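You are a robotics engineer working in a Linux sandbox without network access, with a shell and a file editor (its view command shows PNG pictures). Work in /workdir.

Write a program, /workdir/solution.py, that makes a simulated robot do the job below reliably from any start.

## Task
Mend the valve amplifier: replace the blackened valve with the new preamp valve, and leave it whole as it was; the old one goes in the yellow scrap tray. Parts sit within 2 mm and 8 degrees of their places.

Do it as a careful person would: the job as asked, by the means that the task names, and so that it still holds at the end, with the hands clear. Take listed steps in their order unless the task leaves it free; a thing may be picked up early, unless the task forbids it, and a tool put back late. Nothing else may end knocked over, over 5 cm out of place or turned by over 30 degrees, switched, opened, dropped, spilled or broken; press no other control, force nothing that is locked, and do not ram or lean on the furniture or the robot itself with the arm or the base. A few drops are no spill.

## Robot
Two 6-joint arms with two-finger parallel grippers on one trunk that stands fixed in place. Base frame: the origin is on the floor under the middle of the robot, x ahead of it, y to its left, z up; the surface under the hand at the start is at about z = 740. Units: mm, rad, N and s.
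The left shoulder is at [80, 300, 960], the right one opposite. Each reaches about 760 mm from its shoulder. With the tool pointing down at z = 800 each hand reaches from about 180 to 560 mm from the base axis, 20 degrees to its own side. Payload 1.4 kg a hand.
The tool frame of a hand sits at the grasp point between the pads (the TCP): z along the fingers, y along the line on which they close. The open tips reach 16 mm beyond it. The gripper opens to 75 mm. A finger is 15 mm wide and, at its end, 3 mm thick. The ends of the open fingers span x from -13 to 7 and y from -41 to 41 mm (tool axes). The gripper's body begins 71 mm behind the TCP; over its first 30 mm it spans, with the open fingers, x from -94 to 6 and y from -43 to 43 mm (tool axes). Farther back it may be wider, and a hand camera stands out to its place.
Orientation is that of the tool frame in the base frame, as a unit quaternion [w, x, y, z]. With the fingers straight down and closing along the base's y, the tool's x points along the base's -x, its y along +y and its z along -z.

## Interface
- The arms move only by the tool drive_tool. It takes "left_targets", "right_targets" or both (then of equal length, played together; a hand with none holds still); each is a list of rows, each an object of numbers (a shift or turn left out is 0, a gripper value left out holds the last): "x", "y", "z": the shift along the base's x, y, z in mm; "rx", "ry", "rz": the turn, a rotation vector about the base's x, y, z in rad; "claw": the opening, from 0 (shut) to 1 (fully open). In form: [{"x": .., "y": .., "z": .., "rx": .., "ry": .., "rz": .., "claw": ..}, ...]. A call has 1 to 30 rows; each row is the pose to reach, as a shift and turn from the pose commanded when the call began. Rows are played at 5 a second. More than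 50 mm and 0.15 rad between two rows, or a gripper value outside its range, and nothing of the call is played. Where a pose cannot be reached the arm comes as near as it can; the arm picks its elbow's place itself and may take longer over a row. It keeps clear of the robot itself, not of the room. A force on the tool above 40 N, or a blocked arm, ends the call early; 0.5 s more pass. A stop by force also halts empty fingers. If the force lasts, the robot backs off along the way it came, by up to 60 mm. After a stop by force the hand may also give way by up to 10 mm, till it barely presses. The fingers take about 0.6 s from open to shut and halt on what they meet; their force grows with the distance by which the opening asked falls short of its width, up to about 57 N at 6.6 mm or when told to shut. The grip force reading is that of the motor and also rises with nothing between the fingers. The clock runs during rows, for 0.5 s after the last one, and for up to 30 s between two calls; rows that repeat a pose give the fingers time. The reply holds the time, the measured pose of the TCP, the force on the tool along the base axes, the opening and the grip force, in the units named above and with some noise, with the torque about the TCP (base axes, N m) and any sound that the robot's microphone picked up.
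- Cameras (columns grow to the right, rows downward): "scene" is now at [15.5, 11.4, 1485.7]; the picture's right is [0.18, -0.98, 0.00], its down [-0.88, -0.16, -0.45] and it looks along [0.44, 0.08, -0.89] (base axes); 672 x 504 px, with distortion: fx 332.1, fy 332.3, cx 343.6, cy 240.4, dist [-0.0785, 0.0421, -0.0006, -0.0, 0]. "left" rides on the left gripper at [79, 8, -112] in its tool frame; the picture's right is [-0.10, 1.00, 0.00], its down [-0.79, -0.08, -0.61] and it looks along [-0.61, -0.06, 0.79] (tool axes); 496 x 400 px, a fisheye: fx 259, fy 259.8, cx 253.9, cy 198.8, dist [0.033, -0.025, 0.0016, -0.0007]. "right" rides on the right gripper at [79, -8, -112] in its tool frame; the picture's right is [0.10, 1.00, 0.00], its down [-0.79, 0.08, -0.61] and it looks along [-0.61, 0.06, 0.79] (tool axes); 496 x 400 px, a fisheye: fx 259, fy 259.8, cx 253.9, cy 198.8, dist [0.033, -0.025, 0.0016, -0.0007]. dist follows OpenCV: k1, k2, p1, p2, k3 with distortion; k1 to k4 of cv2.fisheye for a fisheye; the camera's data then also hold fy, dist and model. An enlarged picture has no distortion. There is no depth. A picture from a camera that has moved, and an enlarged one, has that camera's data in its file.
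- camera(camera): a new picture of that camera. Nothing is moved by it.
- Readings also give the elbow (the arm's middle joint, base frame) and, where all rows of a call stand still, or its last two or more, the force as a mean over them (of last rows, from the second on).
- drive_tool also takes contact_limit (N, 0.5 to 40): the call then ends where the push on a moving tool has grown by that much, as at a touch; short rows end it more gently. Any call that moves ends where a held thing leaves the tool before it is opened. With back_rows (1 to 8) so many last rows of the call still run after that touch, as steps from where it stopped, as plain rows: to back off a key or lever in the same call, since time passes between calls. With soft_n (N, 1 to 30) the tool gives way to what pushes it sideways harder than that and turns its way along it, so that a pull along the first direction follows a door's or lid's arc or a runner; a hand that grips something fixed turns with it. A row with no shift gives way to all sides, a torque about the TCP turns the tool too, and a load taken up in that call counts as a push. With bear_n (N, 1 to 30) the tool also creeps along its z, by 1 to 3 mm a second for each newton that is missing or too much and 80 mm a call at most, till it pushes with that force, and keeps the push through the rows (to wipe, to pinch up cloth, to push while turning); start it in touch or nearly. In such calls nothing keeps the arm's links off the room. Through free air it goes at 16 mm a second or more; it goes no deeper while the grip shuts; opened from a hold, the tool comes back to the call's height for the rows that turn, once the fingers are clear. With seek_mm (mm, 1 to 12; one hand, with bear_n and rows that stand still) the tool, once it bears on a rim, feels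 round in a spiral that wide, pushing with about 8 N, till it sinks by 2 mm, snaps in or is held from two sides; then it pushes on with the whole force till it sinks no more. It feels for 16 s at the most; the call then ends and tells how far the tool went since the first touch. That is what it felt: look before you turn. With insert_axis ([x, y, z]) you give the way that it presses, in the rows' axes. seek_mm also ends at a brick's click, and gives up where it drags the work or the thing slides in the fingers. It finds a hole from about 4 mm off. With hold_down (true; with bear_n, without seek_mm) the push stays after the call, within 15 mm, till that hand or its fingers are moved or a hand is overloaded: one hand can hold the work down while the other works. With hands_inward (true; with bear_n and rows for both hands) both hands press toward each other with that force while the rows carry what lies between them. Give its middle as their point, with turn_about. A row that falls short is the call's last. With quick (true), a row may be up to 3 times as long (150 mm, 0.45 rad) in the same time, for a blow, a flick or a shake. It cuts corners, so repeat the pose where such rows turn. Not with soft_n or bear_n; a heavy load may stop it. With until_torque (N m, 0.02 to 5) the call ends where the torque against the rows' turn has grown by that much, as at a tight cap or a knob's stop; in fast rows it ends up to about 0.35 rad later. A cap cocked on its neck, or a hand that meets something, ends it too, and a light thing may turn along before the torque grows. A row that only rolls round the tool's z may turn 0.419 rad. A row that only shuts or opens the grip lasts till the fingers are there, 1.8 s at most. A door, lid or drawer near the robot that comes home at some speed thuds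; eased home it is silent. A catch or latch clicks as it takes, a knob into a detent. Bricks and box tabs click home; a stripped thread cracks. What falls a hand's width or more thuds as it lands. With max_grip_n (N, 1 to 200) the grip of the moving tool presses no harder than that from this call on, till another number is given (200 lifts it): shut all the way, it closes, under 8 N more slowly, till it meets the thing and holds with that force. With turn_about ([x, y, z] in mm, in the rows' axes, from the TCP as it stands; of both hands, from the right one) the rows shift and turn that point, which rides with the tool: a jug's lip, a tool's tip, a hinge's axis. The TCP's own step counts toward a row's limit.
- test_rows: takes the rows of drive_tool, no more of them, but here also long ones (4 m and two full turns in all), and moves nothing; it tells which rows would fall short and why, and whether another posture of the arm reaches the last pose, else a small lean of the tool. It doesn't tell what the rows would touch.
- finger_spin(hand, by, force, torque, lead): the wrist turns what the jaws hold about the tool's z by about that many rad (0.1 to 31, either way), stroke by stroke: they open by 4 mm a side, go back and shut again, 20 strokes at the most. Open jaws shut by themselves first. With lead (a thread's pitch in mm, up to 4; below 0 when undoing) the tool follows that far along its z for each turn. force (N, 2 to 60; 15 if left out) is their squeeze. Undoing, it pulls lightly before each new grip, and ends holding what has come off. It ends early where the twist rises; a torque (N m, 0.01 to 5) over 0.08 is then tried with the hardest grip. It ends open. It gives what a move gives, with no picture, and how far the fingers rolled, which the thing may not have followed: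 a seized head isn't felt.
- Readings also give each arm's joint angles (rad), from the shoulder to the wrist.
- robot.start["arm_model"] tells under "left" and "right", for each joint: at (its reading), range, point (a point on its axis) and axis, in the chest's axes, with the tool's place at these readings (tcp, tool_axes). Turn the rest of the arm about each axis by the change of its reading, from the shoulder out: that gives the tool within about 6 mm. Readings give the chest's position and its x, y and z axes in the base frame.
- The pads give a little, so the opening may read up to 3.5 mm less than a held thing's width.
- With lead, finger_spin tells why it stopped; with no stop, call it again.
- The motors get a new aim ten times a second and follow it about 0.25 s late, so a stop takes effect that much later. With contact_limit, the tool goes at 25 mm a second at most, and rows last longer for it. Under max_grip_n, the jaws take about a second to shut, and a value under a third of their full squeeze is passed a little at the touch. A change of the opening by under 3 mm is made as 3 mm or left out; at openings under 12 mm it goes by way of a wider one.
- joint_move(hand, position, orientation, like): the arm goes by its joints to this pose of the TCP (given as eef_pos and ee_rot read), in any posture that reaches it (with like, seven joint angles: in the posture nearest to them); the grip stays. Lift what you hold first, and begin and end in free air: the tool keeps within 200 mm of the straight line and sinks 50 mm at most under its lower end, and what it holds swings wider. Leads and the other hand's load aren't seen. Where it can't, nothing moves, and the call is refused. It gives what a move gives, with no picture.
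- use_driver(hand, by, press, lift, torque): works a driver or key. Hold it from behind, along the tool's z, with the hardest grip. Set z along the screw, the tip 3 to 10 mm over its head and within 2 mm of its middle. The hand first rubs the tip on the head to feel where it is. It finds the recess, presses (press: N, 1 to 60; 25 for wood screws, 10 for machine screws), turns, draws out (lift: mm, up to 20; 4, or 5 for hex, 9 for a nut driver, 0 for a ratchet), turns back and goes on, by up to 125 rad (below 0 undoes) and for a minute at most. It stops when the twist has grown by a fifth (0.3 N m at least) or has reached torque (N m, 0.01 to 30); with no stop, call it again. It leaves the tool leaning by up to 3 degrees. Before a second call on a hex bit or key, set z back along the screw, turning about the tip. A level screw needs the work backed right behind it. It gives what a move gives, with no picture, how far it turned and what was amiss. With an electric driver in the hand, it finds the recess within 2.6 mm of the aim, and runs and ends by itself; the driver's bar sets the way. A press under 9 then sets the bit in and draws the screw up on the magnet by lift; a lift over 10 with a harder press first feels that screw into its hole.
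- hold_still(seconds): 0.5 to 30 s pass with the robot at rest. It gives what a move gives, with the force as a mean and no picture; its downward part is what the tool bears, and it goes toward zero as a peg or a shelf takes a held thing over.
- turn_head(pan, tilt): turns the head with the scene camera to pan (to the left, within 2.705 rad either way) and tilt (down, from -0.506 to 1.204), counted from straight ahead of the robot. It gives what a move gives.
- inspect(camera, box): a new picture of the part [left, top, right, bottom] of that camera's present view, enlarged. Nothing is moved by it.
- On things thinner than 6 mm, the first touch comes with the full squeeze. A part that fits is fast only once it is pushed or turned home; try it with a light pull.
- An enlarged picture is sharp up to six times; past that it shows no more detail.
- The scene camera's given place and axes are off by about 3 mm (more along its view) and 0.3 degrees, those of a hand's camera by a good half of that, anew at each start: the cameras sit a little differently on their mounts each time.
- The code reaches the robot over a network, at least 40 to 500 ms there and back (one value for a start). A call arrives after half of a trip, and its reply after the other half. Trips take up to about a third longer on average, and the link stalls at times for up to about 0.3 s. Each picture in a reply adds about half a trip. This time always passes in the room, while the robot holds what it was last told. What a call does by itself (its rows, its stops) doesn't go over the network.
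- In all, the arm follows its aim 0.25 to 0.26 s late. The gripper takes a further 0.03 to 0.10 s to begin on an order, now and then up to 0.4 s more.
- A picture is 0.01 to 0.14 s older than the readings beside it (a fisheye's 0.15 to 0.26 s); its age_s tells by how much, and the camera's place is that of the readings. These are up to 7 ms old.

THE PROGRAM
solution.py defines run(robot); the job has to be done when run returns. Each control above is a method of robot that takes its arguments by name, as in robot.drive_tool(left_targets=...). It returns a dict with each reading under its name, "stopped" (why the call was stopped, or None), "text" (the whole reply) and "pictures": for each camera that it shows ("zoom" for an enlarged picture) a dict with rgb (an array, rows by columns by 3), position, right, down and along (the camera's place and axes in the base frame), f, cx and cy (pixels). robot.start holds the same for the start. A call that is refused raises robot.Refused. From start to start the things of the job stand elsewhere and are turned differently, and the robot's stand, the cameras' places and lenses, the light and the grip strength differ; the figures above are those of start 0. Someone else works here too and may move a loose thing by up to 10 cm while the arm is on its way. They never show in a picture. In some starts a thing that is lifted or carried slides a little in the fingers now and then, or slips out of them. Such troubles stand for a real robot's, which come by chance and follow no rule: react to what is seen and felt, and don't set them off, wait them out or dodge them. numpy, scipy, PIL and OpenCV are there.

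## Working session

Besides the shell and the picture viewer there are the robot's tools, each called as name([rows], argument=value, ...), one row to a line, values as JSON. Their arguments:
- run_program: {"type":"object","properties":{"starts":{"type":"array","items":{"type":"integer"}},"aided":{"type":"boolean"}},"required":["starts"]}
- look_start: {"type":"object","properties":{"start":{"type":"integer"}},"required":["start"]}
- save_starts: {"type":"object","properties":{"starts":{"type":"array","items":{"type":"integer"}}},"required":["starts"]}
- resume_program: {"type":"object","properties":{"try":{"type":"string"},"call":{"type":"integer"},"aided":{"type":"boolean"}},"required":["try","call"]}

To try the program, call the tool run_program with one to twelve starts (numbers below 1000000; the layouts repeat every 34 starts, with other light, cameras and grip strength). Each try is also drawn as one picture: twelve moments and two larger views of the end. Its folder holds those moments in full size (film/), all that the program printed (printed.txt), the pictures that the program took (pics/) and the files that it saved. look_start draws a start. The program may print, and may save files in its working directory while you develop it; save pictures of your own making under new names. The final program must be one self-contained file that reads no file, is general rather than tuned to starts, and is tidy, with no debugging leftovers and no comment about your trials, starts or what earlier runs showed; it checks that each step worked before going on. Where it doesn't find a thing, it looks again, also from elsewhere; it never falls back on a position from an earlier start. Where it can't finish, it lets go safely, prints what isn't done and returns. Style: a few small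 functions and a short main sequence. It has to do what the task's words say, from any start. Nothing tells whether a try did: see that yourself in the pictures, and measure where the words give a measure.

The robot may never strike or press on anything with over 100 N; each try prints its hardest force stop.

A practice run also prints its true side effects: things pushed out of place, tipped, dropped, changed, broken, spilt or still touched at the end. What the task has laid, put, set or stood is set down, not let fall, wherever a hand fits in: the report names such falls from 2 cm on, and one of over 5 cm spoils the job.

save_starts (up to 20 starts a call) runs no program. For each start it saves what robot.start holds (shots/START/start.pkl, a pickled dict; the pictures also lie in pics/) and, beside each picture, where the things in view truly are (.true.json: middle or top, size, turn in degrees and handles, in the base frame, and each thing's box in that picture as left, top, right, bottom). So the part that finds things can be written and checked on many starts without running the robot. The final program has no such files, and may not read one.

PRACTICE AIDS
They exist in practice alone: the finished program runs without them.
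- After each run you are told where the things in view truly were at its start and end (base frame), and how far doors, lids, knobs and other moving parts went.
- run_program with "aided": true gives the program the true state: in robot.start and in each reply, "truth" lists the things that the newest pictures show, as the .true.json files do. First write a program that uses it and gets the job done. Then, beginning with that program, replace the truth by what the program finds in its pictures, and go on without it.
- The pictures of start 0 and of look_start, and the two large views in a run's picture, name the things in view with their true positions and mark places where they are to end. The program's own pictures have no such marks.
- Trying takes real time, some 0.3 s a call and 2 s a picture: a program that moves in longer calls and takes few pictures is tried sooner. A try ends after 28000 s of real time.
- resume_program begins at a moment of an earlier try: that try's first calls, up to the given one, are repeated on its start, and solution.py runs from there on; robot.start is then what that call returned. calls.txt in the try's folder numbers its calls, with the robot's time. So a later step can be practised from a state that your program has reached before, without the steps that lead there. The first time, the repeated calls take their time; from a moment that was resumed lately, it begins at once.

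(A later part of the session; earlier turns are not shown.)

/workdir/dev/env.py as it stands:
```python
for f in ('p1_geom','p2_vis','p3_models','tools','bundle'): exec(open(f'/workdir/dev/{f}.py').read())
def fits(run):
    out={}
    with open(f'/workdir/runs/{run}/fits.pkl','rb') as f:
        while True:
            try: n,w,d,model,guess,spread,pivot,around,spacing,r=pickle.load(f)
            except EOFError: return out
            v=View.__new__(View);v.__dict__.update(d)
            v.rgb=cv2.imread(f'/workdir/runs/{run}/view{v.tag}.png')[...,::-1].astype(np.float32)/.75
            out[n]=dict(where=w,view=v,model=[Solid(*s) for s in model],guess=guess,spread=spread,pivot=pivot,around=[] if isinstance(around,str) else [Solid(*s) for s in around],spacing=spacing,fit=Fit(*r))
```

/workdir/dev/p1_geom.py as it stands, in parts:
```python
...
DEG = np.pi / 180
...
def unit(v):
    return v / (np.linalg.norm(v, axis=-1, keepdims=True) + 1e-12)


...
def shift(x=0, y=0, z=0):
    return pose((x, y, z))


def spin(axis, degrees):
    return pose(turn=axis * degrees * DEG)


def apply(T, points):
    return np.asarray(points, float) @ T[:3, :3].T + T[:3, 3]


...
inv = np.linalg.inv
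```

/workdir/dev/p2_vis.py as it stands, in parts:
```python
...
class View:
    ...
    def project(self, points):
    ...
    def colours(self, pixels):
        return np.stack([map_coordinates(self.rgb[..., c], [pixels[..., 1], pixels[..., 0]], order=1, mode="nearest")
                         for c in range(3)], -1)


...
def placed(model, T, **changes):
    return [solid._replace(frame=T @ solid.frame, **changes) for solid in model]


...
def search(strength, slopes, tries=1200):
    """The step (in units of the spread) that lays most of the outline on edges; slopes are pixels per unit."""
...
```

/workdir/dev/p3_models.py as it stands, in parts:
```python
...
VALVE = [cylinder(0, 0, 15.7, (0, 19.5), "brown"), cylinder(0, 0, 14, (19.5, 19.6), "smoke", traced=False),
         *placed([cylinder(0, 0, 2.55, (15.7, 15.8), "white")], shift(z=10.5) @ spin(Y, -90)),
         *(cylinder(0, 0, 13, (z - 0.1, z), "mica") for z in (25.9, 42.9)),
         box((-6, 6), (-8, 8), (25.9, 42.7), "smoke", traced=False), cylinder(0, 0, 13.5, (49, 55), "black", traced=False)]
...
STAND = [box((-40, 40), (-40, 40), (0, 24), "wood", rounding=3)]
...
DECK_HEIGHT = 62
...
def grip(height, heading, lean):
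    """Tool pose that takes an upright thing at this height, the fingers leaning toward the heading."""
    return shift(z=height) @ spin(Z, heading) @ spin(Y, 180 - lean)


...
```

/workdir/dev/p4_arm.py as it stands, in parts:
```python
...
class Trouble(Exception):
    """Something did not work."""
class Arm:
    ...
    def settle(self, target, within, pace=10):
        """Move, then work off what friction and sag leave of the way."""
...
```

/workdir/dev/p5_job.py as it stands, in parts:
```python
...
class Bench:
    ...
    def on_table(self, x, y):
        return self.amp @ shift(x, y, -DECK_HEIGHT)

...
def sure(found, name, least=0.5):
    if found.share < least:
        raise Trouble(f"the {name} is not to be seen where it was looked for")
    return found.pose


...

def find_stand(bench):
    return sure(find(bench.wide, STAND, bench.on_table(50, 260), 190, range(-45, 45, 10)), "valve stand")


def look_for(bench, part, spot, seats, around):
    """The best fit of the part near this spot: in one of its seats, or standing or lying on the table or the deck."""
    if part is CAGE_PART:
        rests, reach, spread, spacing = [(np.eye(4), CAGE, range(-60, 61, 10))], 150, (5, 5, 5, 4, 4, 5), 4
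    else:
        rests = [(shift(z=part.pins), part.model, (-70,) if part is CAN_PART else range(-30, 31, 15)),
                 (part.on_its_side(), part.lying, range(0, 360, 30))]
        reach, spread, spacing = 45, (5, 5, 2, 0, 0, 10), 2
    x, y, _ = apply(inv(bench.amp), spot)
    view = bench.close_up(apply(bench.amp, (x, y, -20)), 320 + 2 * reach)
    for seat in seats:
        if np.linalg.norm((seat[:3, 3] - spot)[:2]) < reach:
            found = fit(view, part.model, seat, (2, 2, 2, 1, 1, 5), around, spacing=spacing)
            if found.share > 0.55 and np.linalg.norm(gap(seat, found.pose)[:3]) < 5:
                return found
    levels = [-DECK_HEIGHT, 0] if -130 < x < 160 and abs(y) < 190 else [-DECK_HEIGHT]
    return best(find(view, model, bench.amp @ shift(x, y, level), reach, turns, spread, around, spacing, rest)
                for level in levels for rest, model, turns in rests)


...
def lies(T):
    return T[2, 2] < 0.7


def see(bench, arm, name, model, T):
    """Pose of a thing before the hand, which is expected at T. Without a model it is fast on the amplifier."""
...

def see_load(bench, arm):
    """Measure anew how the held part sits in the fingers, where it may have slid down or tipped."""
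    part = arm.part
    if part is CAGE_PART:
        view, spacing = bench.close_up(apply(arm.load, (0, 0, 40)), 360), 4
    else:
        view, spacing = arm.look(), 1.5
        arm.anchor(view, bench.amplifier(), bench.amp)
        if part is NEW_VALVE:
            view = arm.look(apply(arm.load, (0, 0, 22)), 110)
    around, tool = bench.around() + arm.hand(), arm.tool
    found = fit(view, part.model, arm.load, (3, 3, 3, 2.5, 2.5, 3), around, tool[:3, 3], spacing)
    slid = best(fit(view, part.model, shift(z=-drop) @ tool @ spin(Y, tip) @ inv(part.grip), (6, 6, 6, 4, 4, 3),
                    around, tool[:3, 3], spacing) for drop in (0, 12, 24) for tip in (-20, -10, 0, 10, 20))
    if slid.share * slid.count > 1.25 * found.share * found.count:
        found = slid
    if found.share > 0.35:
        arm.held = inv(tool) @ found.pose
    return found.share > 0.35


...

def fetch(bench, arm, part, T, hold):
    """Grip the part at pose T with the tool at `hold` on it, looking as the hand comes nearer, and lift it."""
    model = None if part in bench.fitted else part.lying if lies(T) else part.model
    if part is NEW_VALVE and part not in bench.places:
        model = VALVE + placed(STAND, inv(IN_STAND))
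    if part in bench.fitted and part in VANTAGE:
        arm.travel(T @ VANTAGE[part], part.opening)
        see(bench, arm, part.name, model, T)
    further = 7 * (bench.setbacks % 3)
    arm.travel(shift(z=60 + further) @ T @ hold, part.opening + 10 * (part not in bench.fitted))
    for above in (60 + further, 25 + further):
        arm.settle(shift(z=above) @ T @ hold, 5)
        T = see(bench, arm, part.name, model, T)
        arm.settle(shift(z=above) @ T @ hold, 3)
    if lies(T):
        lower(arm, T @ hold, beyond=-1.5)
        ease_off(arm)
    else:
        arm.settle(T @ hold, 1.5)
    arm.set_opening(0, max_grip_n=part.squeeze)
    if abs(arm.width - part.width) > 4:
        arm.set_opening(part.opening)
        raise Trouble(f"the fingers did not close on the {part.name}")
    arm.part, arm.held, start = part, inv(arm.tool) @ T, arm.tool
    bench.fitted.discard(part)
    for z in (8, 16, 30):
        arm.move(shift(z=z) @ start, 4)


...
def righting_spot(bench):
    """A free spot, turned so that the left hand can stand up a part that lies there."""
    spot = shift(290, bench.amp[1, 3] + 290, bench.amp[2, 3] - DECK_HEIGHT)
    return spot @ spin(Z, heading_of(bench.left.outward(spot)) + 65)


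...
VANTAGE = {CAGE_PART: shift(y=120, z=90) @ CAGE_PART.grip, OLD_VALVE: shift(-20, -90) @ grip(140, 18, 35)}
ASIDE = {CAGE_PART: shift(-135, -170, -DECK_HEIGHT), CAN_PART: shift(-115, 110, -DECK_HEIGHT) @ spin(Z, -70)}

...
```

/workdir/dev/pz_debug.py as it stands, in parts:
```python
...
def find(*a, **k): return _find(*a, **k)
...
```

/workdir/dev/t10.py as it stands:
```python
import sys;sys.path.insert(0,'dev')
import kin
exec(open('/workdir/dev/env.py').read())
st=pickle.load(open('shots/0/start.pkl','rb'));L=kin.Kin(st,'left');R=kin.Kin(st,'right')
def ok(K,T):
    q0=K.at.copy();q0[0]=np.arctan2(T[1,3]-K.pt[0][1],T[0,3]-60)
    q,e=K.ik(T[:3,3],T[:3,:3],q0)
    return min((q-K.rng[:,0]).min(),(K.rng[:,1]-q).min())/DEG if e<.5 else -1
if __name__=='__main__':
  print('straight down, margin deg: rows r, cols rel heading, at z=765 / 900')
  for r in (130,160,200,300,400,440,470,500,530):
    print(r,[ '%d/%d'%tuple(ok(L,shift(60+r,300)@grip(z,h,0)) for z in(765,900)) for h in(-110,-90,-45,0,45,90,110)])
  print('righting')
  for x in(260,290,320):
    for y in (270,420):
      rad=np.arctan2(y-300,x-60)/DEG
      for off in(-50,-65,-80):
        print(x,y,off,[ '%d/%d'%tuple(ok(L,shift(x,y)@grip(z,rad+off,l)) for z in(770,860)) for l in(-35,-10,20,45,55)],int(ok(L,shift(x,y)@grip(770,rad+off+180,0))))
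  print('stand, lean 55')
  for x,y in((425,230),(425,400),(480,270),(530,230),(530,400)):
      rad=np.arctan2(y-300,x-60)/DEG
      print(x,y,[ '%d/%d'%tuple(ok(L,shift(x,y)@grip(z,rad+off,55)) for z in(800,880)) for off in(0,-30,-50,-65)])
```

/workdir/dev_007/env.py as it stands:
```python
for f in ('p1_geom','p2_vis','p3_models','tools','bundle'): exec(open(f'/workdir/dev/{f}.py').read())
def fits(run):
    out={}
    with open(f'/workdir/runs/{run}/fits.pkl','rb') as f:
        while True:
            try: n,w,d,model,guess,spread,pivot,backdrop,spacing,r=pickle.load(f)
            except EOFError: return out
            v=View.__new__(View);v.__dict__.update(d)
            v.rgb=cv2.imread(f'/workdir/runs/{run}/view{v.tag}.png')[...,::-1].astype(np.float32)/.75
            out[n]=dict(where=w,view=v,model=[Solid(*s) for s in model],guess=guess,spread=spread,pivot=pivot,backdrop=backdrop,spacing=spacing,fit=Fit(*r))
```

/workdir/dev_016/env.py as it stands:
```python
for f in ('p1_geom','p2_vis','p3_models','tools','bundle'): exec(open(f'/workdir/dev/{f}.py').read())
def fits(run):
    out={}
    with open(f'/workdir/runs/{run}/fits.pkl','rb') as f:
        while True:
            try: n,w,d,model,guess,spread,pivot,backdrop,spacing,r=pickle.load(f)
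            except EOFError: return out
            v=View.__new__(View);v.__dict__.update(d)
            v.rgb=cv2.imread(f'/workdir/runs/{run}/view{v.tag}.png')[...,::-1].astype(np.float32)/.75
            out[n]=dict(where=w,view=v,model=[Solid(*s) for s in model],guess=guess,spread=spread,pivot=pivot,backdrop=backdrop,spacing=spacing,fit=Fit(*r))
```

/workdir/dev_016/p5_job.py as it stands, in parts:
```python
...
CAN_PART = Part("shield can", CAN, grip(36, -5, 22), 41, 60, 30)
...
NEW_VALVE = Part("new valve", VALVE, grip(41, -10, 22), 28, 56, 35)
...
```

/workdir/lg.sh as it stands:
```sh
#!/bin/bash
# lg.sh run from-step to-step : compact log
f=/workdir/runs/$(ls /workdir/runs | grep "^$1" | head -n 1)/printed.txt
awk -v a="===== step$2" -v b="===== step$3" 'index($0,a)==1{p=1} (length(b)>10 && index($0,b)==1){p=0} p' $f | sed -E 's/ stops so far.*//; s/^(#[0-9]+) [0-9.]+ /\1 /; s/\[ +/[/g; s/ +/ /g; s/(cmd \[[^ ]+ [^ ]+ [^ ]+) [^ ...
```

View /workdir/pics/a.png

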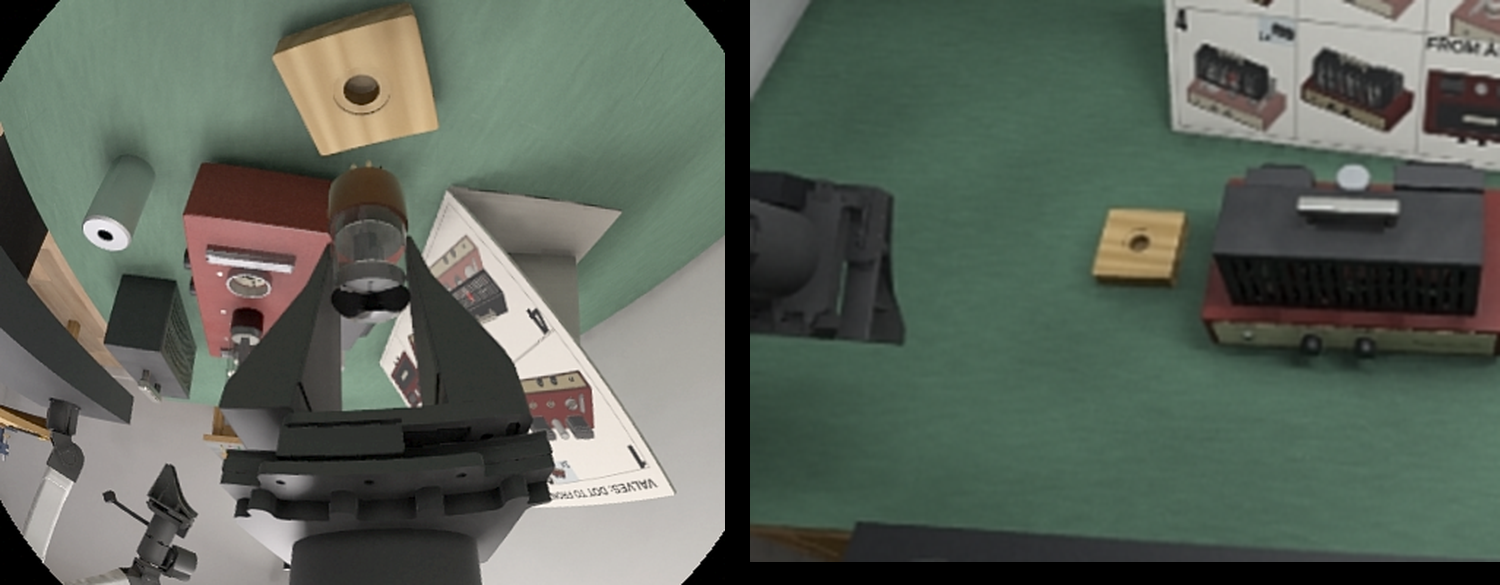

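```bash
cd /workdir && ./lg.sh 021_start39 3 | cut -c1-200 | tail -n 32; for s in 40 43 46; do ./lg.sh 021_start$s 4 | grep -B7 -A0 "Setback" | cut -c1-200; done
```

```text
#727 l lower<seat<put_in_place [434.5 147. 850.6] cmd [-1.2 0.5 -3.] short [-1.2 1. -2.9] F [-4.8 1.5 6.1] w 27.3 34.4
#728 l lower<seat<put_in_place [434.7 147.8 850.2] cmd [-1.2 0.7 -3.] short [-1.4 -0.1 -2.6] F [-5.3 1.4 8.8] w 27.3 34.5
#729 l lower<seat<put_in_place [434.8 147.8 850.2] cmd [-1.3 0.3 -3.] short [-1.4 0.3 -3.] F [-6.1 2.1 5.8] w 27.3 34.8
#730 l lower<seat<put_in_place [434.6 147.3 850.3] cmd [-1.3 0.3 -3.] short [-1.1 0.8 -3.1] F [-4.5 1.1 4.2] w 27.3 34.7
#731 l lower<seat<put_in_place [435. 148.1 849.7] cmd [-1.2 0.5 -3.] short [-1.6 -0.3 -2.4] F [-5.7 -0.4 9.7] w 27.3 34.7
#732 l lower<seat<put_in_place [436.3 147.8 849.4] cmd [-1.4 0.2 -3.] short [-2.7 0.5 -2.7] F [-4.2 0.8 5.3] w 27.3 33.9
#733 l lower<seat<put_in_place [436. 147.2 849.5] cmd [-1.9 0.3 -3.] short [-1.6 0.9 -3.1] F [0. -0.2 4. ] w 27.0 34.5
#734 l lower<seat<put_in_place [435.8 147.2 849.3] cmd [-1.8 0.6 -3.] short [-1.6 0.6 -2.8] F [-0.4 0.5 6.4] w 27.0 34.2
#735 l lower<seat<put_in_place [435.4 146.3 848.6] cmd [-1.7 0.6 -3.] short [-1.3 1.5 -2.3] F [-2.6 1.3 10.5] w 27.0 33.7
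#736 l lower<seat<put_in_place [435.6 146.8 848. ] cmd [-1.5 0.9 -3.] short [-1.7 0.4 -2.4] F [-1.9 1.3 10.4] w 27.0 33.7
#737 l lower<seat<put_in_place [435.1 147. 847.1] cmd [-1.6 0.7 -3.] short [-1.1 0.5 -2.1] F [-1. 2. 12.1] w 27.0 33.3
#738 l move<settle<seat<put_in_place [430. 148.1 848.4] cmd [-3.5 1.7 8.] short [1.6 0.6 6.7] F [5.3 -1.4 1.7] w 27.3 34.3
#739 l move<settle<seat<put_in_place [428.7 148.1 851.1] cmd [1.6 0.6 6.7] short [2.9 0.6 4.] F [5.3 -0.9 0.7] w 27.3 34.6
#740 l move<settle<seat<put_in_place [428.2 148.3 851.8] cmd [2.9 0.6 4.] short [3.4 0.4 3.3] F [1.5 -0.5 7. ] w 27.3 34.6
#741 l move<settle<seat<put_in_place [429.6 149.6 851.9] cmd [3.4 0.4 3.3] short [2. -0.9 3.2] F [-1.6 -0.4 7. ] w 27.3 34.3
#742 l move<settle<seat<put_in_place [430.9 150.1 852.3] cmd [2. -0.9 3.2] short [0.7 -1.4 2.8] F [-0.1 -1.9 2.4] w 27.3 34.3
#743 l move<settle<seat<put_in_place [430.8 150.1 852.7] cmd [0.7 -1.4 2.8] short [0.8 -1.4 2.4] F [1.9 -2.2 -0.7] w 27.3 34.8
 truth preamp [427, 151, 838] 79 4; shield [343, 185, 773] -66 0
 fit236 anchor<see_load<seat<put_in_place [436.5 79.8 802.7 0.3 0.5 1. ] d [4.6 1.3 -1.8 0.3 0.5 1.1] share 0.27 n 99
 fit237 anchor<see_load<seat<put_in_place [434.2 78.2 796.4 0.1 7.7 0.8] d [2.3 -0.3 -8.2 0.1 7.7 1. ] share 0.26 n 84
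 fit238 anchor<see_load<seat<put_in_place [434.4 75.1 795.2 -0.1 9.1 2.4] d [2.5 -3.4 -9.4 -0. 9.1 2.6] share 0.35 n 92
 fit239 see_load<seat<put_in_place [429.8 151.3 815. 1.4 0.3 0.5] d [-1.2 1. -1.8 0.8 -0.2 0.7] share 0.14 n 34
 fit240 best<see_load<seat<put_in_place [453.3 155.7 834.2 2.1 -38.5 0.2] d [-0.8 9.1 13.9 6.6 -2.9 2.8] share 0.12 n 35
Setback: the new valve is not to be made out in the hand.
#746 l move<rise<travel<stand_down [422. 154.3 874.2] cmd [0. 0. 35.5] short [8.8 -4.2 14.] F [0.9 -0.1 -3.3] w 27.3 34.6
#747 l move<travel<stand_down [366.6 270.9 876.2] cmd [-122.6 245.9 13.6] short [-67.2 129.3 11.6] F [7.3 -0.7 -1.8] w 27.3 34.9 left hand out of reach, approached as far as the arm can: row 6 (row 6:
#748 l move<settle<travel<stand_down [368.8 272.4 881.5] cmd [-67.2 129.3 11.6] short [-69.4 127.8 6.3] F [5.4 -1.1 0.7] w 27.3 35.3 left hand out of reach, approached as far as the arm can: row 1 (ro
#749 l move<settle<travel<stand_down [369.1 275.7 883.5] cmd [-69.4 127.8 6.3] short [-69.7 124.5 4.3] F [6.3 -1. -2.9] w 27.3 34.4 left hand out of reach, approached as far as the arm can: row 1 (row
Could not clear the left hand: the left hand does not get where it should.
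Not done: press the new valve into its socket; press the shield can back on; put the cage back on.
t 970.3 cpu 78
 
 fit60 survey<survey [374.9 -17.4 801.5 0. 0. -0.3] d [0. 0. -0. 0. 0. 0.] share 0.79 n 409
 fit61 best<look_for<locate [261.1 92.8 740.6 0. 0. -70.6] d [0.2 1.4 1.1 0. 0. -0.3] share 0.98 n 88
#186 l move<travel<fetch [259.2 94.4 950.1] cmd [-8.9 -330.2 -1.5] short [2. -1.7 -0.1] F [-3. 2.3 -0.7] w 67.6 0.0
#187 l move<travel<fetch [261.3 91.8 837.7] cmd [2. -1.7 -113.5] short [-0.1 0.9 -1.1] F [-1.1 -0.1 1. ] w 67.6 0.1
 truth shield [308, 156, 773] -74 0
 fit62 anchor<see<fetch [371.2 -16.2 800. 0.1 0.5 -0.4] d [-3.7 1.3 -1.4 0.1 0.5 -0.1] share 0.66 n 286
 fit63 see<fetch [261.4 93.1 740.6 0. -0. -70.6] d [0.3 0.3 -0.1 0. -0. -0. ] share 0.00 n 0
Setback: the shield can is not to be seen where it was looked for.
#239 l move<travel<fetch [292.4 -197.2 952.4] cmd [21.3 -616.3 -1.9] short [-1.8 2.4 -2.4] F [-3.8 5.7 -0.6] w 58.2 0.0
#240 l move<travel<fetch [289.2 -192.2 917.2] cmd [-1.8 2.4 -35.4] short [1.4 -2.6 -0.2] F [-0.5 -0.3 2.2] w 58.2 0.0
 truth cage [296, -132, 799] 0 0
 fit77 anchor<see<fetch [425.1 -22.7 806.2 0.1 -0.5 -0.7] d [2.9 -1.1 1.2 0.1 -0.5 -0.7] share 0.06 n 21
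 fit78 anchor<see<fetch [425.2 -22.6 806.2 0.1 -0.5 -0.7] d [3.1 -1.1 1.2 0.1 -0.5 -0.7] share 0.06 n 21
 fit79 anchor<see<fetch [425.3 -22.6 806.3 0.1 -0.5 -0.7] d [3.1 -1.1 1.3 0.1 -0.5 -0.7] share 0.06 n 21
 fit80 see<fetch [296.4 -193.4 743.1 0.7 1.4 -0.8] d [6.6 0.5 0.1 0.2 0.9 -0.7] share 0.16 n 75
Setback: the cage is not to be seen where it was looked for.
 fit60 survey<survey [377.9 33.1 802.1 0. 0. 0.1] d [-0. 0. 0. 0. 0. 0.] share 0.77 n 372
 fit61 best<look_for<locate [263.8 143.9 740.7 0. 0. -70. ] d [0.7 1.6 0.6 0. 0. -0.1] share 0.98 n 89
#181 l move<travel<fetch [262.8 144.8 950.5] cmd [-4.4 -275.6 0.1] short [1.1 -0.9 -0.5] F [-1.7 1.5 -1.4] w 67.6 0.0
#182 l move<travel<fetch [266.5 143.8 839.1] cmd [1.1 -0.9 -113.8] short [-2.6 0.1 -2.4] F [-0.8 -0.8 1.6] w 67.6 0.0
 truth shield [269, 219, 773] -70 0
 fit62 anchor<see<fetch [376.3 29.6 803.7 -0.5 -0.1 0.2] d [-1.5 -3.5 1.5 -0.5 -0.1 0.1] share 0.68 n 275
 fit63 see<fetch [271.3 146.6 740.8 0.2 -0.1 -69.9] d [7.5 2.7 0.1 0.1 -0.2 0.1] share 0.00 n 4
Setback: the shield can is not to be seen where it was looked for.
```

```bash
cd /workdir && ./lg.sh 021_start39 3 | grep -B6 -m1 "shield \[343" | cut -c1-180; python3 - <<'EOF'
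import re,glob,numpy as np
for f in sorted(glob.glob('/workdir/runs/0[12]*/printed.txt')):
    last={};held=False;step='';prev=''
    for l in open(f):
        if l.startswith('====='): step=l.split()[1]
        m=re.search(r' w ([\d.]+) ([\d.]+)',l)
        if m and l.startswith('#'):
            prev=l[:75]
            if float(m[2])>7: held=True
        if 'truth' in l:
            for n,p in re.findall(r'(\w+) \[([-\d, ]+)\]',l):
                p=np.array(eval(p))
                if n in last and np.linalg.norm(p-last[n][0])>8 and abs(p[2]-last[n][0][2])<2 and p[2]<800 or (n in last and n in('stand','yellow','leaflet','amplifier') and np.linalg.norm(p-last[n][0])>8): print(f[14:25],step,n,last[n][0],p,prev)
                last[n]=(p,)
EOF
```

```text
#738 l move<settle<seat<put_in_place [430. 148.1 848.4] cmd [-3.5 1.7 8.] short [1.6 0.6 6.7] F [5.3 -1.4 1.7] w 27.3 34.3
#739 l move<settle<seat<put_in_place [428.7 148.1 851.1] cmd [1.6 0.6 6.7] short [2.9 0.6 4.] F [5.3 -0.9 0.7] w 27.3 34.6
#740 l move<settle<seat<put_in_place [428.2 148.3 851.8] cmd [2.9 0.6 4.] short [3.4 0.4 3.3] F [1.5 -0.5 7. ] w 27.3 34.6
#741 l move<settle<seat<put_in_place [429.6 149.6 851.9] cmd [3.4 0.4 3.3] short [2. -0.9 3.2] F [-1.6 -0.4 7. ] w 27.3 34.3
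#742 l move<settle<seat<put_in_place [430.9 150.1 852.3] cmd [2. -0.9 3.2] short [0.7 -1.4 2.8] F [-0.1 -1.9 2.4] w 27.3 34.3
#743 l move<settle<seat<put_in_place [430.8 150.1 852.7] cmd [0.7 -1.4 2.8] short [0.8 -1.4 2.4] F [1.9 -2.2 -0.7] w 27.3 34.8
 truth preamp [427, 151, 838] 79 4; shield [343, 185, 773] -66 0
014_start9/ cage_on cage [ 288 -194  799] [ 290 -246  799] #191 273.4 l move<travel<take<cage_on tool [ 285.2 -189.2  907.6] cmd [ -2.
014_start9/ cage_on cage [ 290 -246  799] [ 292 -275  799] #193 275.4 l move<settle<take<cage_on tool [ 289.5 -226.1  873.5] cmd [  5.
019_start12 step1 shield [245 180 760] [287 321 760] #105 175.8 l move<travel<park<survey<survey tool [267.9 420.6 951. ] cmd [-
019_start12 step1 shield [287 321 760] [290 304 760] #172 307.5 l move<travel<park<survey<survey tool [267.8 420.7 952. ] cmd [ 
019_start12 step1 shield [293 336 760] [300 321 760] #258 453.1 l move<travel<park<survey<survey tool [267.  419.1 951. ] cmd [-
020_start12 step1 shield [245 180 760] [282 309 760] #113 184.8 l move<travel<park<survey<survey tool [268.7 420.7 950.3] cmd [-
020_start12 step1 shield [282 309 760] [290 318 760] #155 255.1 l move<travel<park<survey<survey tool [266.8 420.1 949.8] cmd [-
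021_start39 step3 shield [335 187 774] [343 185 773] #743 963.4 l move<settle<seat<put_in_place tool [430.8 150.1 852.7] cmd [ 0
021_start40 step4 shield [263  90 773] [308 156 773] #187 323.1 l move<travel<fetch tool [261.3  91.8 837.7] cmd [   2.    -1.7 
021_start43 step5 cage [ 295 -193  799] [ 296 -132  799] #240 421.1 l move<travel<fetch tool [ 289.2 -192.2  917.2] cmd [ -1.8   2.4
021_start46 step4 shield [263 141 773] [269 219 773] #182 266.7 l move<travel<fetch tool [266.5 143.8 839.1] cmd [   1.1   -0.9 
```

```bash
cd /workdir && ./lg.sh 021_start39 3 | grep -E "see_load|truth|Setback" | grep -v "anchor.*share 0.[789]" | sed -E 's/<seat<put_in_place//; s/<carry<put_in_place//' | cut -c1-140 | sed -n '100,175p'
```

```text
 fit143 see_load [431.2 148.2 822.8 -0.6 0.3 1.8] d [-0. 0. 0.3 -0.3 0.5 0. ] share 0.58 n 113
 fit144 best<see_load [431.2 148.2 822.8 -0.6 0.3 1.8] d [2. -0.4 2.1 -0.4 0.5 0. ] share 0.58 n 113
 truth preamp [427, 150, 843] 79 3
 fit146 see_load [431. 149.2 824.4 0.4 1.5 -2.7] d [-0.6 0.2 -0.6 0.1 0.7 0. ] share 0.56 n 111
 fit147 best<see_load [431. 149.2 824.4 0.4 1.4 -2.8] d [1.3 -0.4 1.4 -0.3 1.3 0. ] share 0.56 n 111
 truth preamp [428, 151, 843] 84 1
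 fit149 see_load [432.4 149.2 824.1 -0.4 -0. 2.9] d [0.1 -0.4 0.1 -0. 0.4 -0. ] share 0.50 n 109
 fit150 best<see_load [432.4 149.2 824.1 -0.4 -0. 2.9] d [1.4 -0.7 1.6 -0.4 1.7 -0. ] share 0.50 n 109
 truth preamp [424, 150, 840] 77 4
 fit152 see_load [428. 149.6 822. 1. 2.9 -3.7] d [-1.5 0.5 0.5 0.7 2.5 0. ] share 0.57 n 116
 fit153 best<see_load [428. 149.6 822. 1. 2.9 -3.7] d [-0.2 -0.3 2. 0.5 4.2 0. ] share 0.57 n 116
 truth preamp [428, 150, 845] 85 2
 fit155 see_load [431.9 148.9 827. -0.6 -0.4 3.6] d [-0.6 0.3 -0. -0.2 -0.7 0. ] share 0.49 n 103
 fit156 best<see_load [431.9 148.9 827.1 -0.6 -0.5 3.6] d [-0.9 0. 2.1 -0.2 3.3 -0. ] share 0.49 n 103
Setback: the new valve does not go home.
 truth preamp [425, 151, 869] 76 3
 fit158 see_load [429.1 150. 851. 0.1 1.1 -4.8] d [-0.2 -0.1 -0.1 -0.2 0.8 0. ] share 0.41 n 89
 fit159 best<see_load [428.3 150.7 852.7 0.3 -3.1 -4.9] d [-8.5 2.5 2.6 2.6 9.8 0.1] share 0.42 n 88
 truth preamp [425, 149, 871] 80 2
 fit161 see_load [429.9 147.9 852.9 -0.6 -0.8 -0.8] d [1. 0.1 0.1 -0.7 -1.3 0. ] share 0.49 n 100
 fit162 best<see_load [430.1 147.9 852.9 -0.6 -1.1 -1. ] d [-6.6 1.3 0.9 1. 12.6 -0.1] share 0.48 n 104
 truth preamp [428, 148, 848] 81 3
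 truth preamp [427, 148, 848] 81 3
 fit164 see_load [430.7 147.8 829.9 0.9 0.2 -0.1] d [-0.9 -0.2 0.4 1. 0. -0. ] share 0.52 n 103
 fit165 best<see_load [430.7 147.8 829.9 0.9 0.1 -0.2] d [-0.9 -0.3 2.4 0.1 3. 0. ] share 0.52 n 103
 truth preamp [429, 148, 844] 80 2
 fit167 see_load [433.3 146.4 825.6 0.4 1.1 -0.1] d [-0.1 0.5 -0.8 0.5 1.6 0. ] share 0.49 n 103
 fit168 best<see_load [433.3 146.4 825.6 0.4 1.1 -0.2] d [-1. 0.2 1.6 0.6 4.6 0. ] share 0.49 n 103
 truth preamp [428, 150, 843] 80 2
 fit170 see_load [432.6 148.4 824.9 -0.1 0.5 -1. ] d [-0.5 -0.4 0.4 -0.1 0.9 -0. ] share 0.42 n 94
 fit171 best<see_load [431.2 148.9 826.2 -0.3 -2.1 -1. ] d [-2.9 0.4 3.3 0.3 2.7 0. ] share 0.39 n 92
 truth preamp [427, 150, 843] 82 3
 fit173 see_load [430.4 149.6 825.4 0.1 0.4 1.2] d [-2.1 0.7 1. 0.2 0.6 0. ] share 0.50 n 104
 fit174 best<see_load [430.2 149.6 825.5 0. 0.4 1.1] d [-3.8 0.5 3. 0.5 6. 0. ] share 0.45 n 100
 truth preamp [427, 149, 842] 78 8
 fit176 see_load [429.2 148. 823.8 0.9 5.3 -2.3] d [-1.7 -0. -0.4 1. 5. -0. ] share 0.51 n 95
 fit177 best<see_load [429.1 148. 823.8 1. 5.7 -2.3] d [-5.5 0.7 2.5 2. 11.4 0. ] share 0.50 n 93
 truth preamp [424, 151, 840] 82 6
 fit179 see_load [427.1 150.1 822.4 -0. 2.1 2.1] d [-1.8 0.3 0.7 0.1 1.6 0. ] share 0.46 n 86
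 fit180 best<see_load [426.5 150.4 825.8 -3.7 -9. 2. ] d [-8. 0.9 6.1 -2.3 1.6 -0.3] share 0.36 n 76
 truth preamp [427, 150, 841] 78 13
 fit182 see_load [425. 150.3 823. 2.6 10.9 -2.7] d [-8.1 2.5 1.2 3. 10.6 -0.1] share 0.38 n 95
 fit183 best<see_load [448.5 140.4 823.8 -9.9 -18.7 -2.9] d [1.5 -4.7 2.3 -5.7 3.6 -1.4] share 0.29 n 49
 truth preamp [426, 151, 840] 83 3
 fit184 anchor<see_load [434.6 78.4 803.4 0.6 -0.2 0. ] d [2.7 -0.1 -1.2 0.6 -0.2 0.2] share 0.61 n 198
 fit185 see_load [429. 149.2 820.9 -0.1 4.4 2.3] d [-0.3 -0.5 -0.9 0. 4. -0. ] share 0.52 n 108
 fit186 best<see_load [436.9 147.5 809.9 -5.1 -17.1 6.1] d [-8.6 0.3 0.6 -2.1 6. 3.1] share 0.26 n 47
 truth preamp [428, 147, 845] 76 2; shield [314, 190, 773] -70 0
 fit187 anchor<see_load [433.6 78.3 804.8 0.2 -0.4 -0.1] d [1.7 -0.1 0.2 0.2 -0.4 0.1] share 0.60 n 200
 fit188 see_load [430.9 146.3 824.6 0.5 1. -4.3] d [0. -0.2 0.6 0.6 1.1 -0. ] share 0.51 n 108
 fit189 best<see_load [458.9 140.5 828.5 -3.6 -21.8 -4.1] d [11.8 -2.1 2.8 2. 5.4 0.2] share 0.27 n 54
 truth preamp [429, 150, 844] 85 3; shield [315, 190, 773] -69 0
 fit190 anchor<see_load [432.7 79.5 802.9 0.2 0.4 -0. ] d [0.8 1. -1.7 0.2 0.4 0.2] share 0.51 n 162
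 fit191 see_load [433.2 148.6 825.2 -1.3 -0.4 4. ] d [-1.1 0.2 -1.6 -0.1 0.3 -0. ] share 0.50 n 107
 fit192 best<see_load [436.3 148. 829.3 -5. -18. 4.3] d [-14.5 0.9 0.8 -0.4 11.3 -0.6] share 0.30 n 61
Setback: the new valve does not go home.
 truth preamp [429, 151, 870] 76 3; shield [318, 189, 773] -69 0
 fit194 see_load [433. 150.1 851.1 0. -1.7 -4.7] d [0.9 -0.3 1.5 -0.3 -1.3 -0. ] share 0.56 n 116
 fit195 best<see_load [456.7 145.4 854.7 -2.7 -22.9 -4.6] d [7.4 -0.7 1.9 3. 6.1 0.5] share 0.29 n 57
 truth preamp [430, 149, 872] 80 2
 truth preamp [429, 149, 871] 80 1
 fit197 see_load [432.1 148.6 851.6 0. 0.8 -0.6] d [-0.4 0.1 -0.8 0.2 1.1 -0. ] share 0.46 n 104
 fit198 best<see_load [439.8 146.4 842.3 -6.6 -24.3 -1.4] d [-9.2 0.8 0.6 -1.6 3.4 -1.4] share 0.22 n 58
 truth preamp [429, 148, 849] 80 3
 fit199 anchor<see_load [431.8 79.9 804.4 0. -0.1 0. ] d [-0.1 1.4 -0.2 0. -0.1 0.2] share 0.64 n 185
 fit200 see_load [433.1 147.1 828.9 0.1 0.1 -0. ] d [0.7 -0.1 0.7 0.3 -0.1 -0. ] share 0.50 n 108
 fit201 best<see_load [432.8 147.2 836.9 -7.4 -31.3 -0. ] d [-16.5 2.7 6.4 -2.5 -2.9 -0.6] share 0.31 n 61
 truth preamp [429, 149, 847] 80 4; shield [320, 188, 773] -69 0
 fit202 anchor<see_load [432.2 78.8 804.2 0. -0. -0.2] d [0.3 0.3 -0.4 0. -0. -0.1] share 0.61 n 179
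 fit203 see_load [433.7 147.5 827.4 -0.6 -0.9 -0.4] d [-0.5 0.2 -0.9 -0.2 0.1 0. ] share 0.51 n 109
 fit204 best<see_load [445.3 144.2 826.6 -14.5 -48.1 2.3] d [-19.5 2.1 -6.3 -4.1 10.9 -0.8] share 0.24 n 52
 truth preamp [429, 149, 845] 79 3; shield [321, 188, 773] -69 0
 fit205 anchor<see_load [431.3 78. 805. 0. -0.1 -0.2] d [-0.6 -0.5 0.4 0. -0.1 -0. ] share 0.62 n 180
 fit206 see_load [433.8 147.9 825.2 -0.1 -0.3 -0.9] d [0.3 -0.3 0.6 -0. 0.1 -0. ] share 0.50 n 106
 fit207 best<see_load [450.6 141.6 835.7 -12.1 -41.9 -1.4] d [-10.2 -1.5 -0.4 -2.7 6.6 -2.5] share 0.25 n 45
 truth preamp [429, 149, 845] 81 4
```

```bash
cd /workdir && cat > dev/t23.py <<'EOF'
exec(open('/workdir/dev/env.py').read())
def dot(view, T):
    turns = np.arange(-180, 180, 2)
    out = -np.stack([np.cos(turns * DEG), np.sin(turns * DEG), 0 * turns], -1)
    points = apply(T, 15.7 * out + 10.5 * Z)
    facing = (unit(view.eye - points) * (out @ T[:3, :3].T)).sum(1) > 0.25
    white = gaussian_filter1d(view.colours(view.project(points)) @ (-0.5, 0, 1) * facing, 3, mode="wrap")
    return turns[white.argmax()], round(white.max()), turns[facing].min(), turns[facing].max(), round(np.max(white[abs(turns-turns[white.argmax()])>30]))
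for run in sorted(d for d in os.listdir('/workdir/runs') if d[:3] in('021','017','020')):
    F=fits(run)
    print(run,[tuple(map(int,dot(f['view'],f['fit'].pose))) for f in F.values() if f['where'].startswith('see<fetch') and len(f['model'])==len(VALVE)+1])
EOF
python3 dev/t23.py
```

```text
017_start12 []
017_start19 []
017_start2 [(0, 19, -72, 36, 0), (0, 21, -72, 46, 0)]
017_start36 [(2, 18, -72, 36, 0), (0, 22, -74, 42, 0)]
020_start12 [(2, 16, -68, 40, 0), (0, 13, -72, 46, 0)]
021_start19 [(2, 25, -70, 40, 0), (0, 22, -72, 44, 0)]
021_start37 [(0, 22, -68, 40, 0), (0, 22, -72, 46, 0)]
021_start38 [(0, 26, -66, 44, 0), (0, 26, -74, 44, 0)]
021_start39 [(-180, 0, -66, 44, 0), (-180, 0, -74, 42, 0)]
021_start40 [(0, 21, -72, 36, 0), (0, 23, -74, 44, 0)]
021_start41 [(0, 16, -70, 38, 0), (0, 19, -72, 44, 0)]
021_start42 [(0, 16, -68, 38, 0), (0, 23, -72, 46, 0)]
021_start43 [(2, 20, -72, 34, 0), (0, 18, -72, 44, 0)]
021_start44 [(0, 16, -74, 38, 0), (0, 13, -74, 46, 0)]
021_start45 [(0, 20, -66, 44, 0), (0, 24, -70, 46, 0)]
021_start46 [(2, 15, -66, 44, 0), (2, 12, -72, 46, 0)]
021_start47 [(2, 24, -66, 42, 0), (0, 23, -72, 44, 0)]
```

```bash
cd /workdir && python3 - <<'EOF'
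p='dev/p5_job.py';s=open(p).read()
def rep(a,b):
    global s
    assert s.count(a)==1,(a,s.count(a))
    s=s.replace(a,b)
def between(a,b): return s[s.index(a):s.index(b)]
rep(between("def find_stand(bench):","def look_for("),'''def find_stand(bench):
    """The stand is square: of its sides the one most to the front is taken, after a setback the next one."""
    stand = sure(find(bench.wide, STAND, bench.on_table(50, 260), 190, range(-45, 45, 10)), "valve stand")
    sides = sorted((stand @ spin(Z, turn) for turn in range(0, 360, 90)), key=lambda T: -T[0, 0])
    return sides[bench.setbacks % 2]


''')
rep("def see_load(bench, arm):",'''def dot_turn(view, T):
    """The turn from where the valve's white dot is supposed to be to where it is seen."""
    turns = np.arange(-180, 180, 2)
    out = -np.stack([np.cos(turns * DEG), np.sin(turns * DEG), 0 * turns], -1)
    points = apply(T, 15.7 * out + 10.5 * Z)
    facing = (unit(view.eye - points) * (out @ T[:3, :3].T)).sum(1) > 0.25
    white = gaussian_filter1d(view.colours(view.project(points)) @ (-0.5, 0, 1) * facing, 3)
    if white.max() < 4:
        raise Trouble("the new valve's dot is not on this side")
    return spin(Z, turns[white.argmax()])


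def see_load(bench, arm):''')
rep(between("def fetch(bench","    if part in bench.fitted and part in VANTAGE:"),'''def model_at(bench, part, T):
    """What a hand's camera is to look for: none for a part that is fast, the new valve together with its stand."""
    if part in bench.fitted:
        return None
    if part is NEW_VALVE:
        stand = inv(T) @ find_stand(bench)
        if np.linalg.norm(stand[:3, 3]) < 30:
            return VALVE + placed(STAND, stand)
    return part.lying if lies(T) else part.model


def fetch(bench, arm, part, T, hold):
    """Grip the part at pose T with the tool at `hold` on it, looking as the hand comes nearer, and lift it."""
    model = model_at(bench, part, T)
''')
rep('''        T = see(bench, arm, part.name, model, T)
        arm.settle(shift(z=above) @ T @ hold, 3)
''','''        T = see(bench, arm, part.name, model, T)
        if part is NEW_VALVE:
            turn = dot_turn(arm.wide, T)
            T, model = T @ turn, placed(model, inv(turn))
        arm.settle(shift(z=above) @ T @ hold, 3)
''')
rep('''    spot = shift(290, bench.amp[1, 3] + 290, bench.amp[2, 3] - DECK_HEIGHT)
''','''    spot = shift(*apply(bench.amp @ ASIDE[CAN_PART], (0, 0, 0)))
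''')
rep("CAN_PART: shift(-115, 110, -DECK_HEIGHT) @ spin(Z, -70)}","CAN_PART: shift(-85, 290, -DECK_HEIGHT) @ spin(Z, -70)}")
open(p,'w').write(s)
EOF
cat > dev/t22.py <<'EOF'
exec(open('/workdir/dev/t10.py').read().split("if __name__")[0])
for x in(292,392):
    for y in (270,420):
      rad=np.arctan2(y-300,x-60)/DEG
      for off in(65,):
        print(x,y,off,[ '%d/%d'%tuple(ok(L,shift(x,y)@grip(z,rad+off,l)) for z in(770,910)) for l in(-35,-10,0,20,45,55)],int(ok(L,shift(x,y)@grip(770,rad+off+180,0))),'aside',['%d'%ok(L,shift(x,y)@grip(z,-75,22)) for z in (777,920,950)])
EOF
python3 dev/t22.py
```

```text
292 270 65 ['39/11', '42/24', '36/28', '28/34', '24/32', '22/22'] 13 aside ['28', '31', '24']
292 420 65 ['35/10', '49/24', '43/28', '34/35', '29/36', '27/27'] 12 aside ['9', '9', '9']
392 270 65 ['25/2', '46/19', '53/25', '51/34', '42/42', '33/33'] 10 aside ['45', '30', '24']
392 420 65 ['21/-1', '44/17', '51/23', '51/33', '43/42', '33/33'] 9 aside ['19', '18', '11']
```

```bash
cd /workdir && python3 - <<'EOF'
p='dev/p5_job.py';s=open(p).read()
def rep(a,b):
    global s
    assert s.count(a)==1,(a,s.count(a))
    s=s.replace(a,b)
def between(a,b): return s[s.index(a):s.index(b)]
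rep('''    spot = shift(*apply(bench.amp @ ASIDE[CAN_PART], (0, 0, 0)))
''','''    spot = shift(290, bench.amp[1, 3] + 290, bench.amp[2, 3] - DECK_HEIGHT)
''')
open(p,'w').write(s)
EOF
./build.sh pz_debug.py
```

```text
(no output)
```

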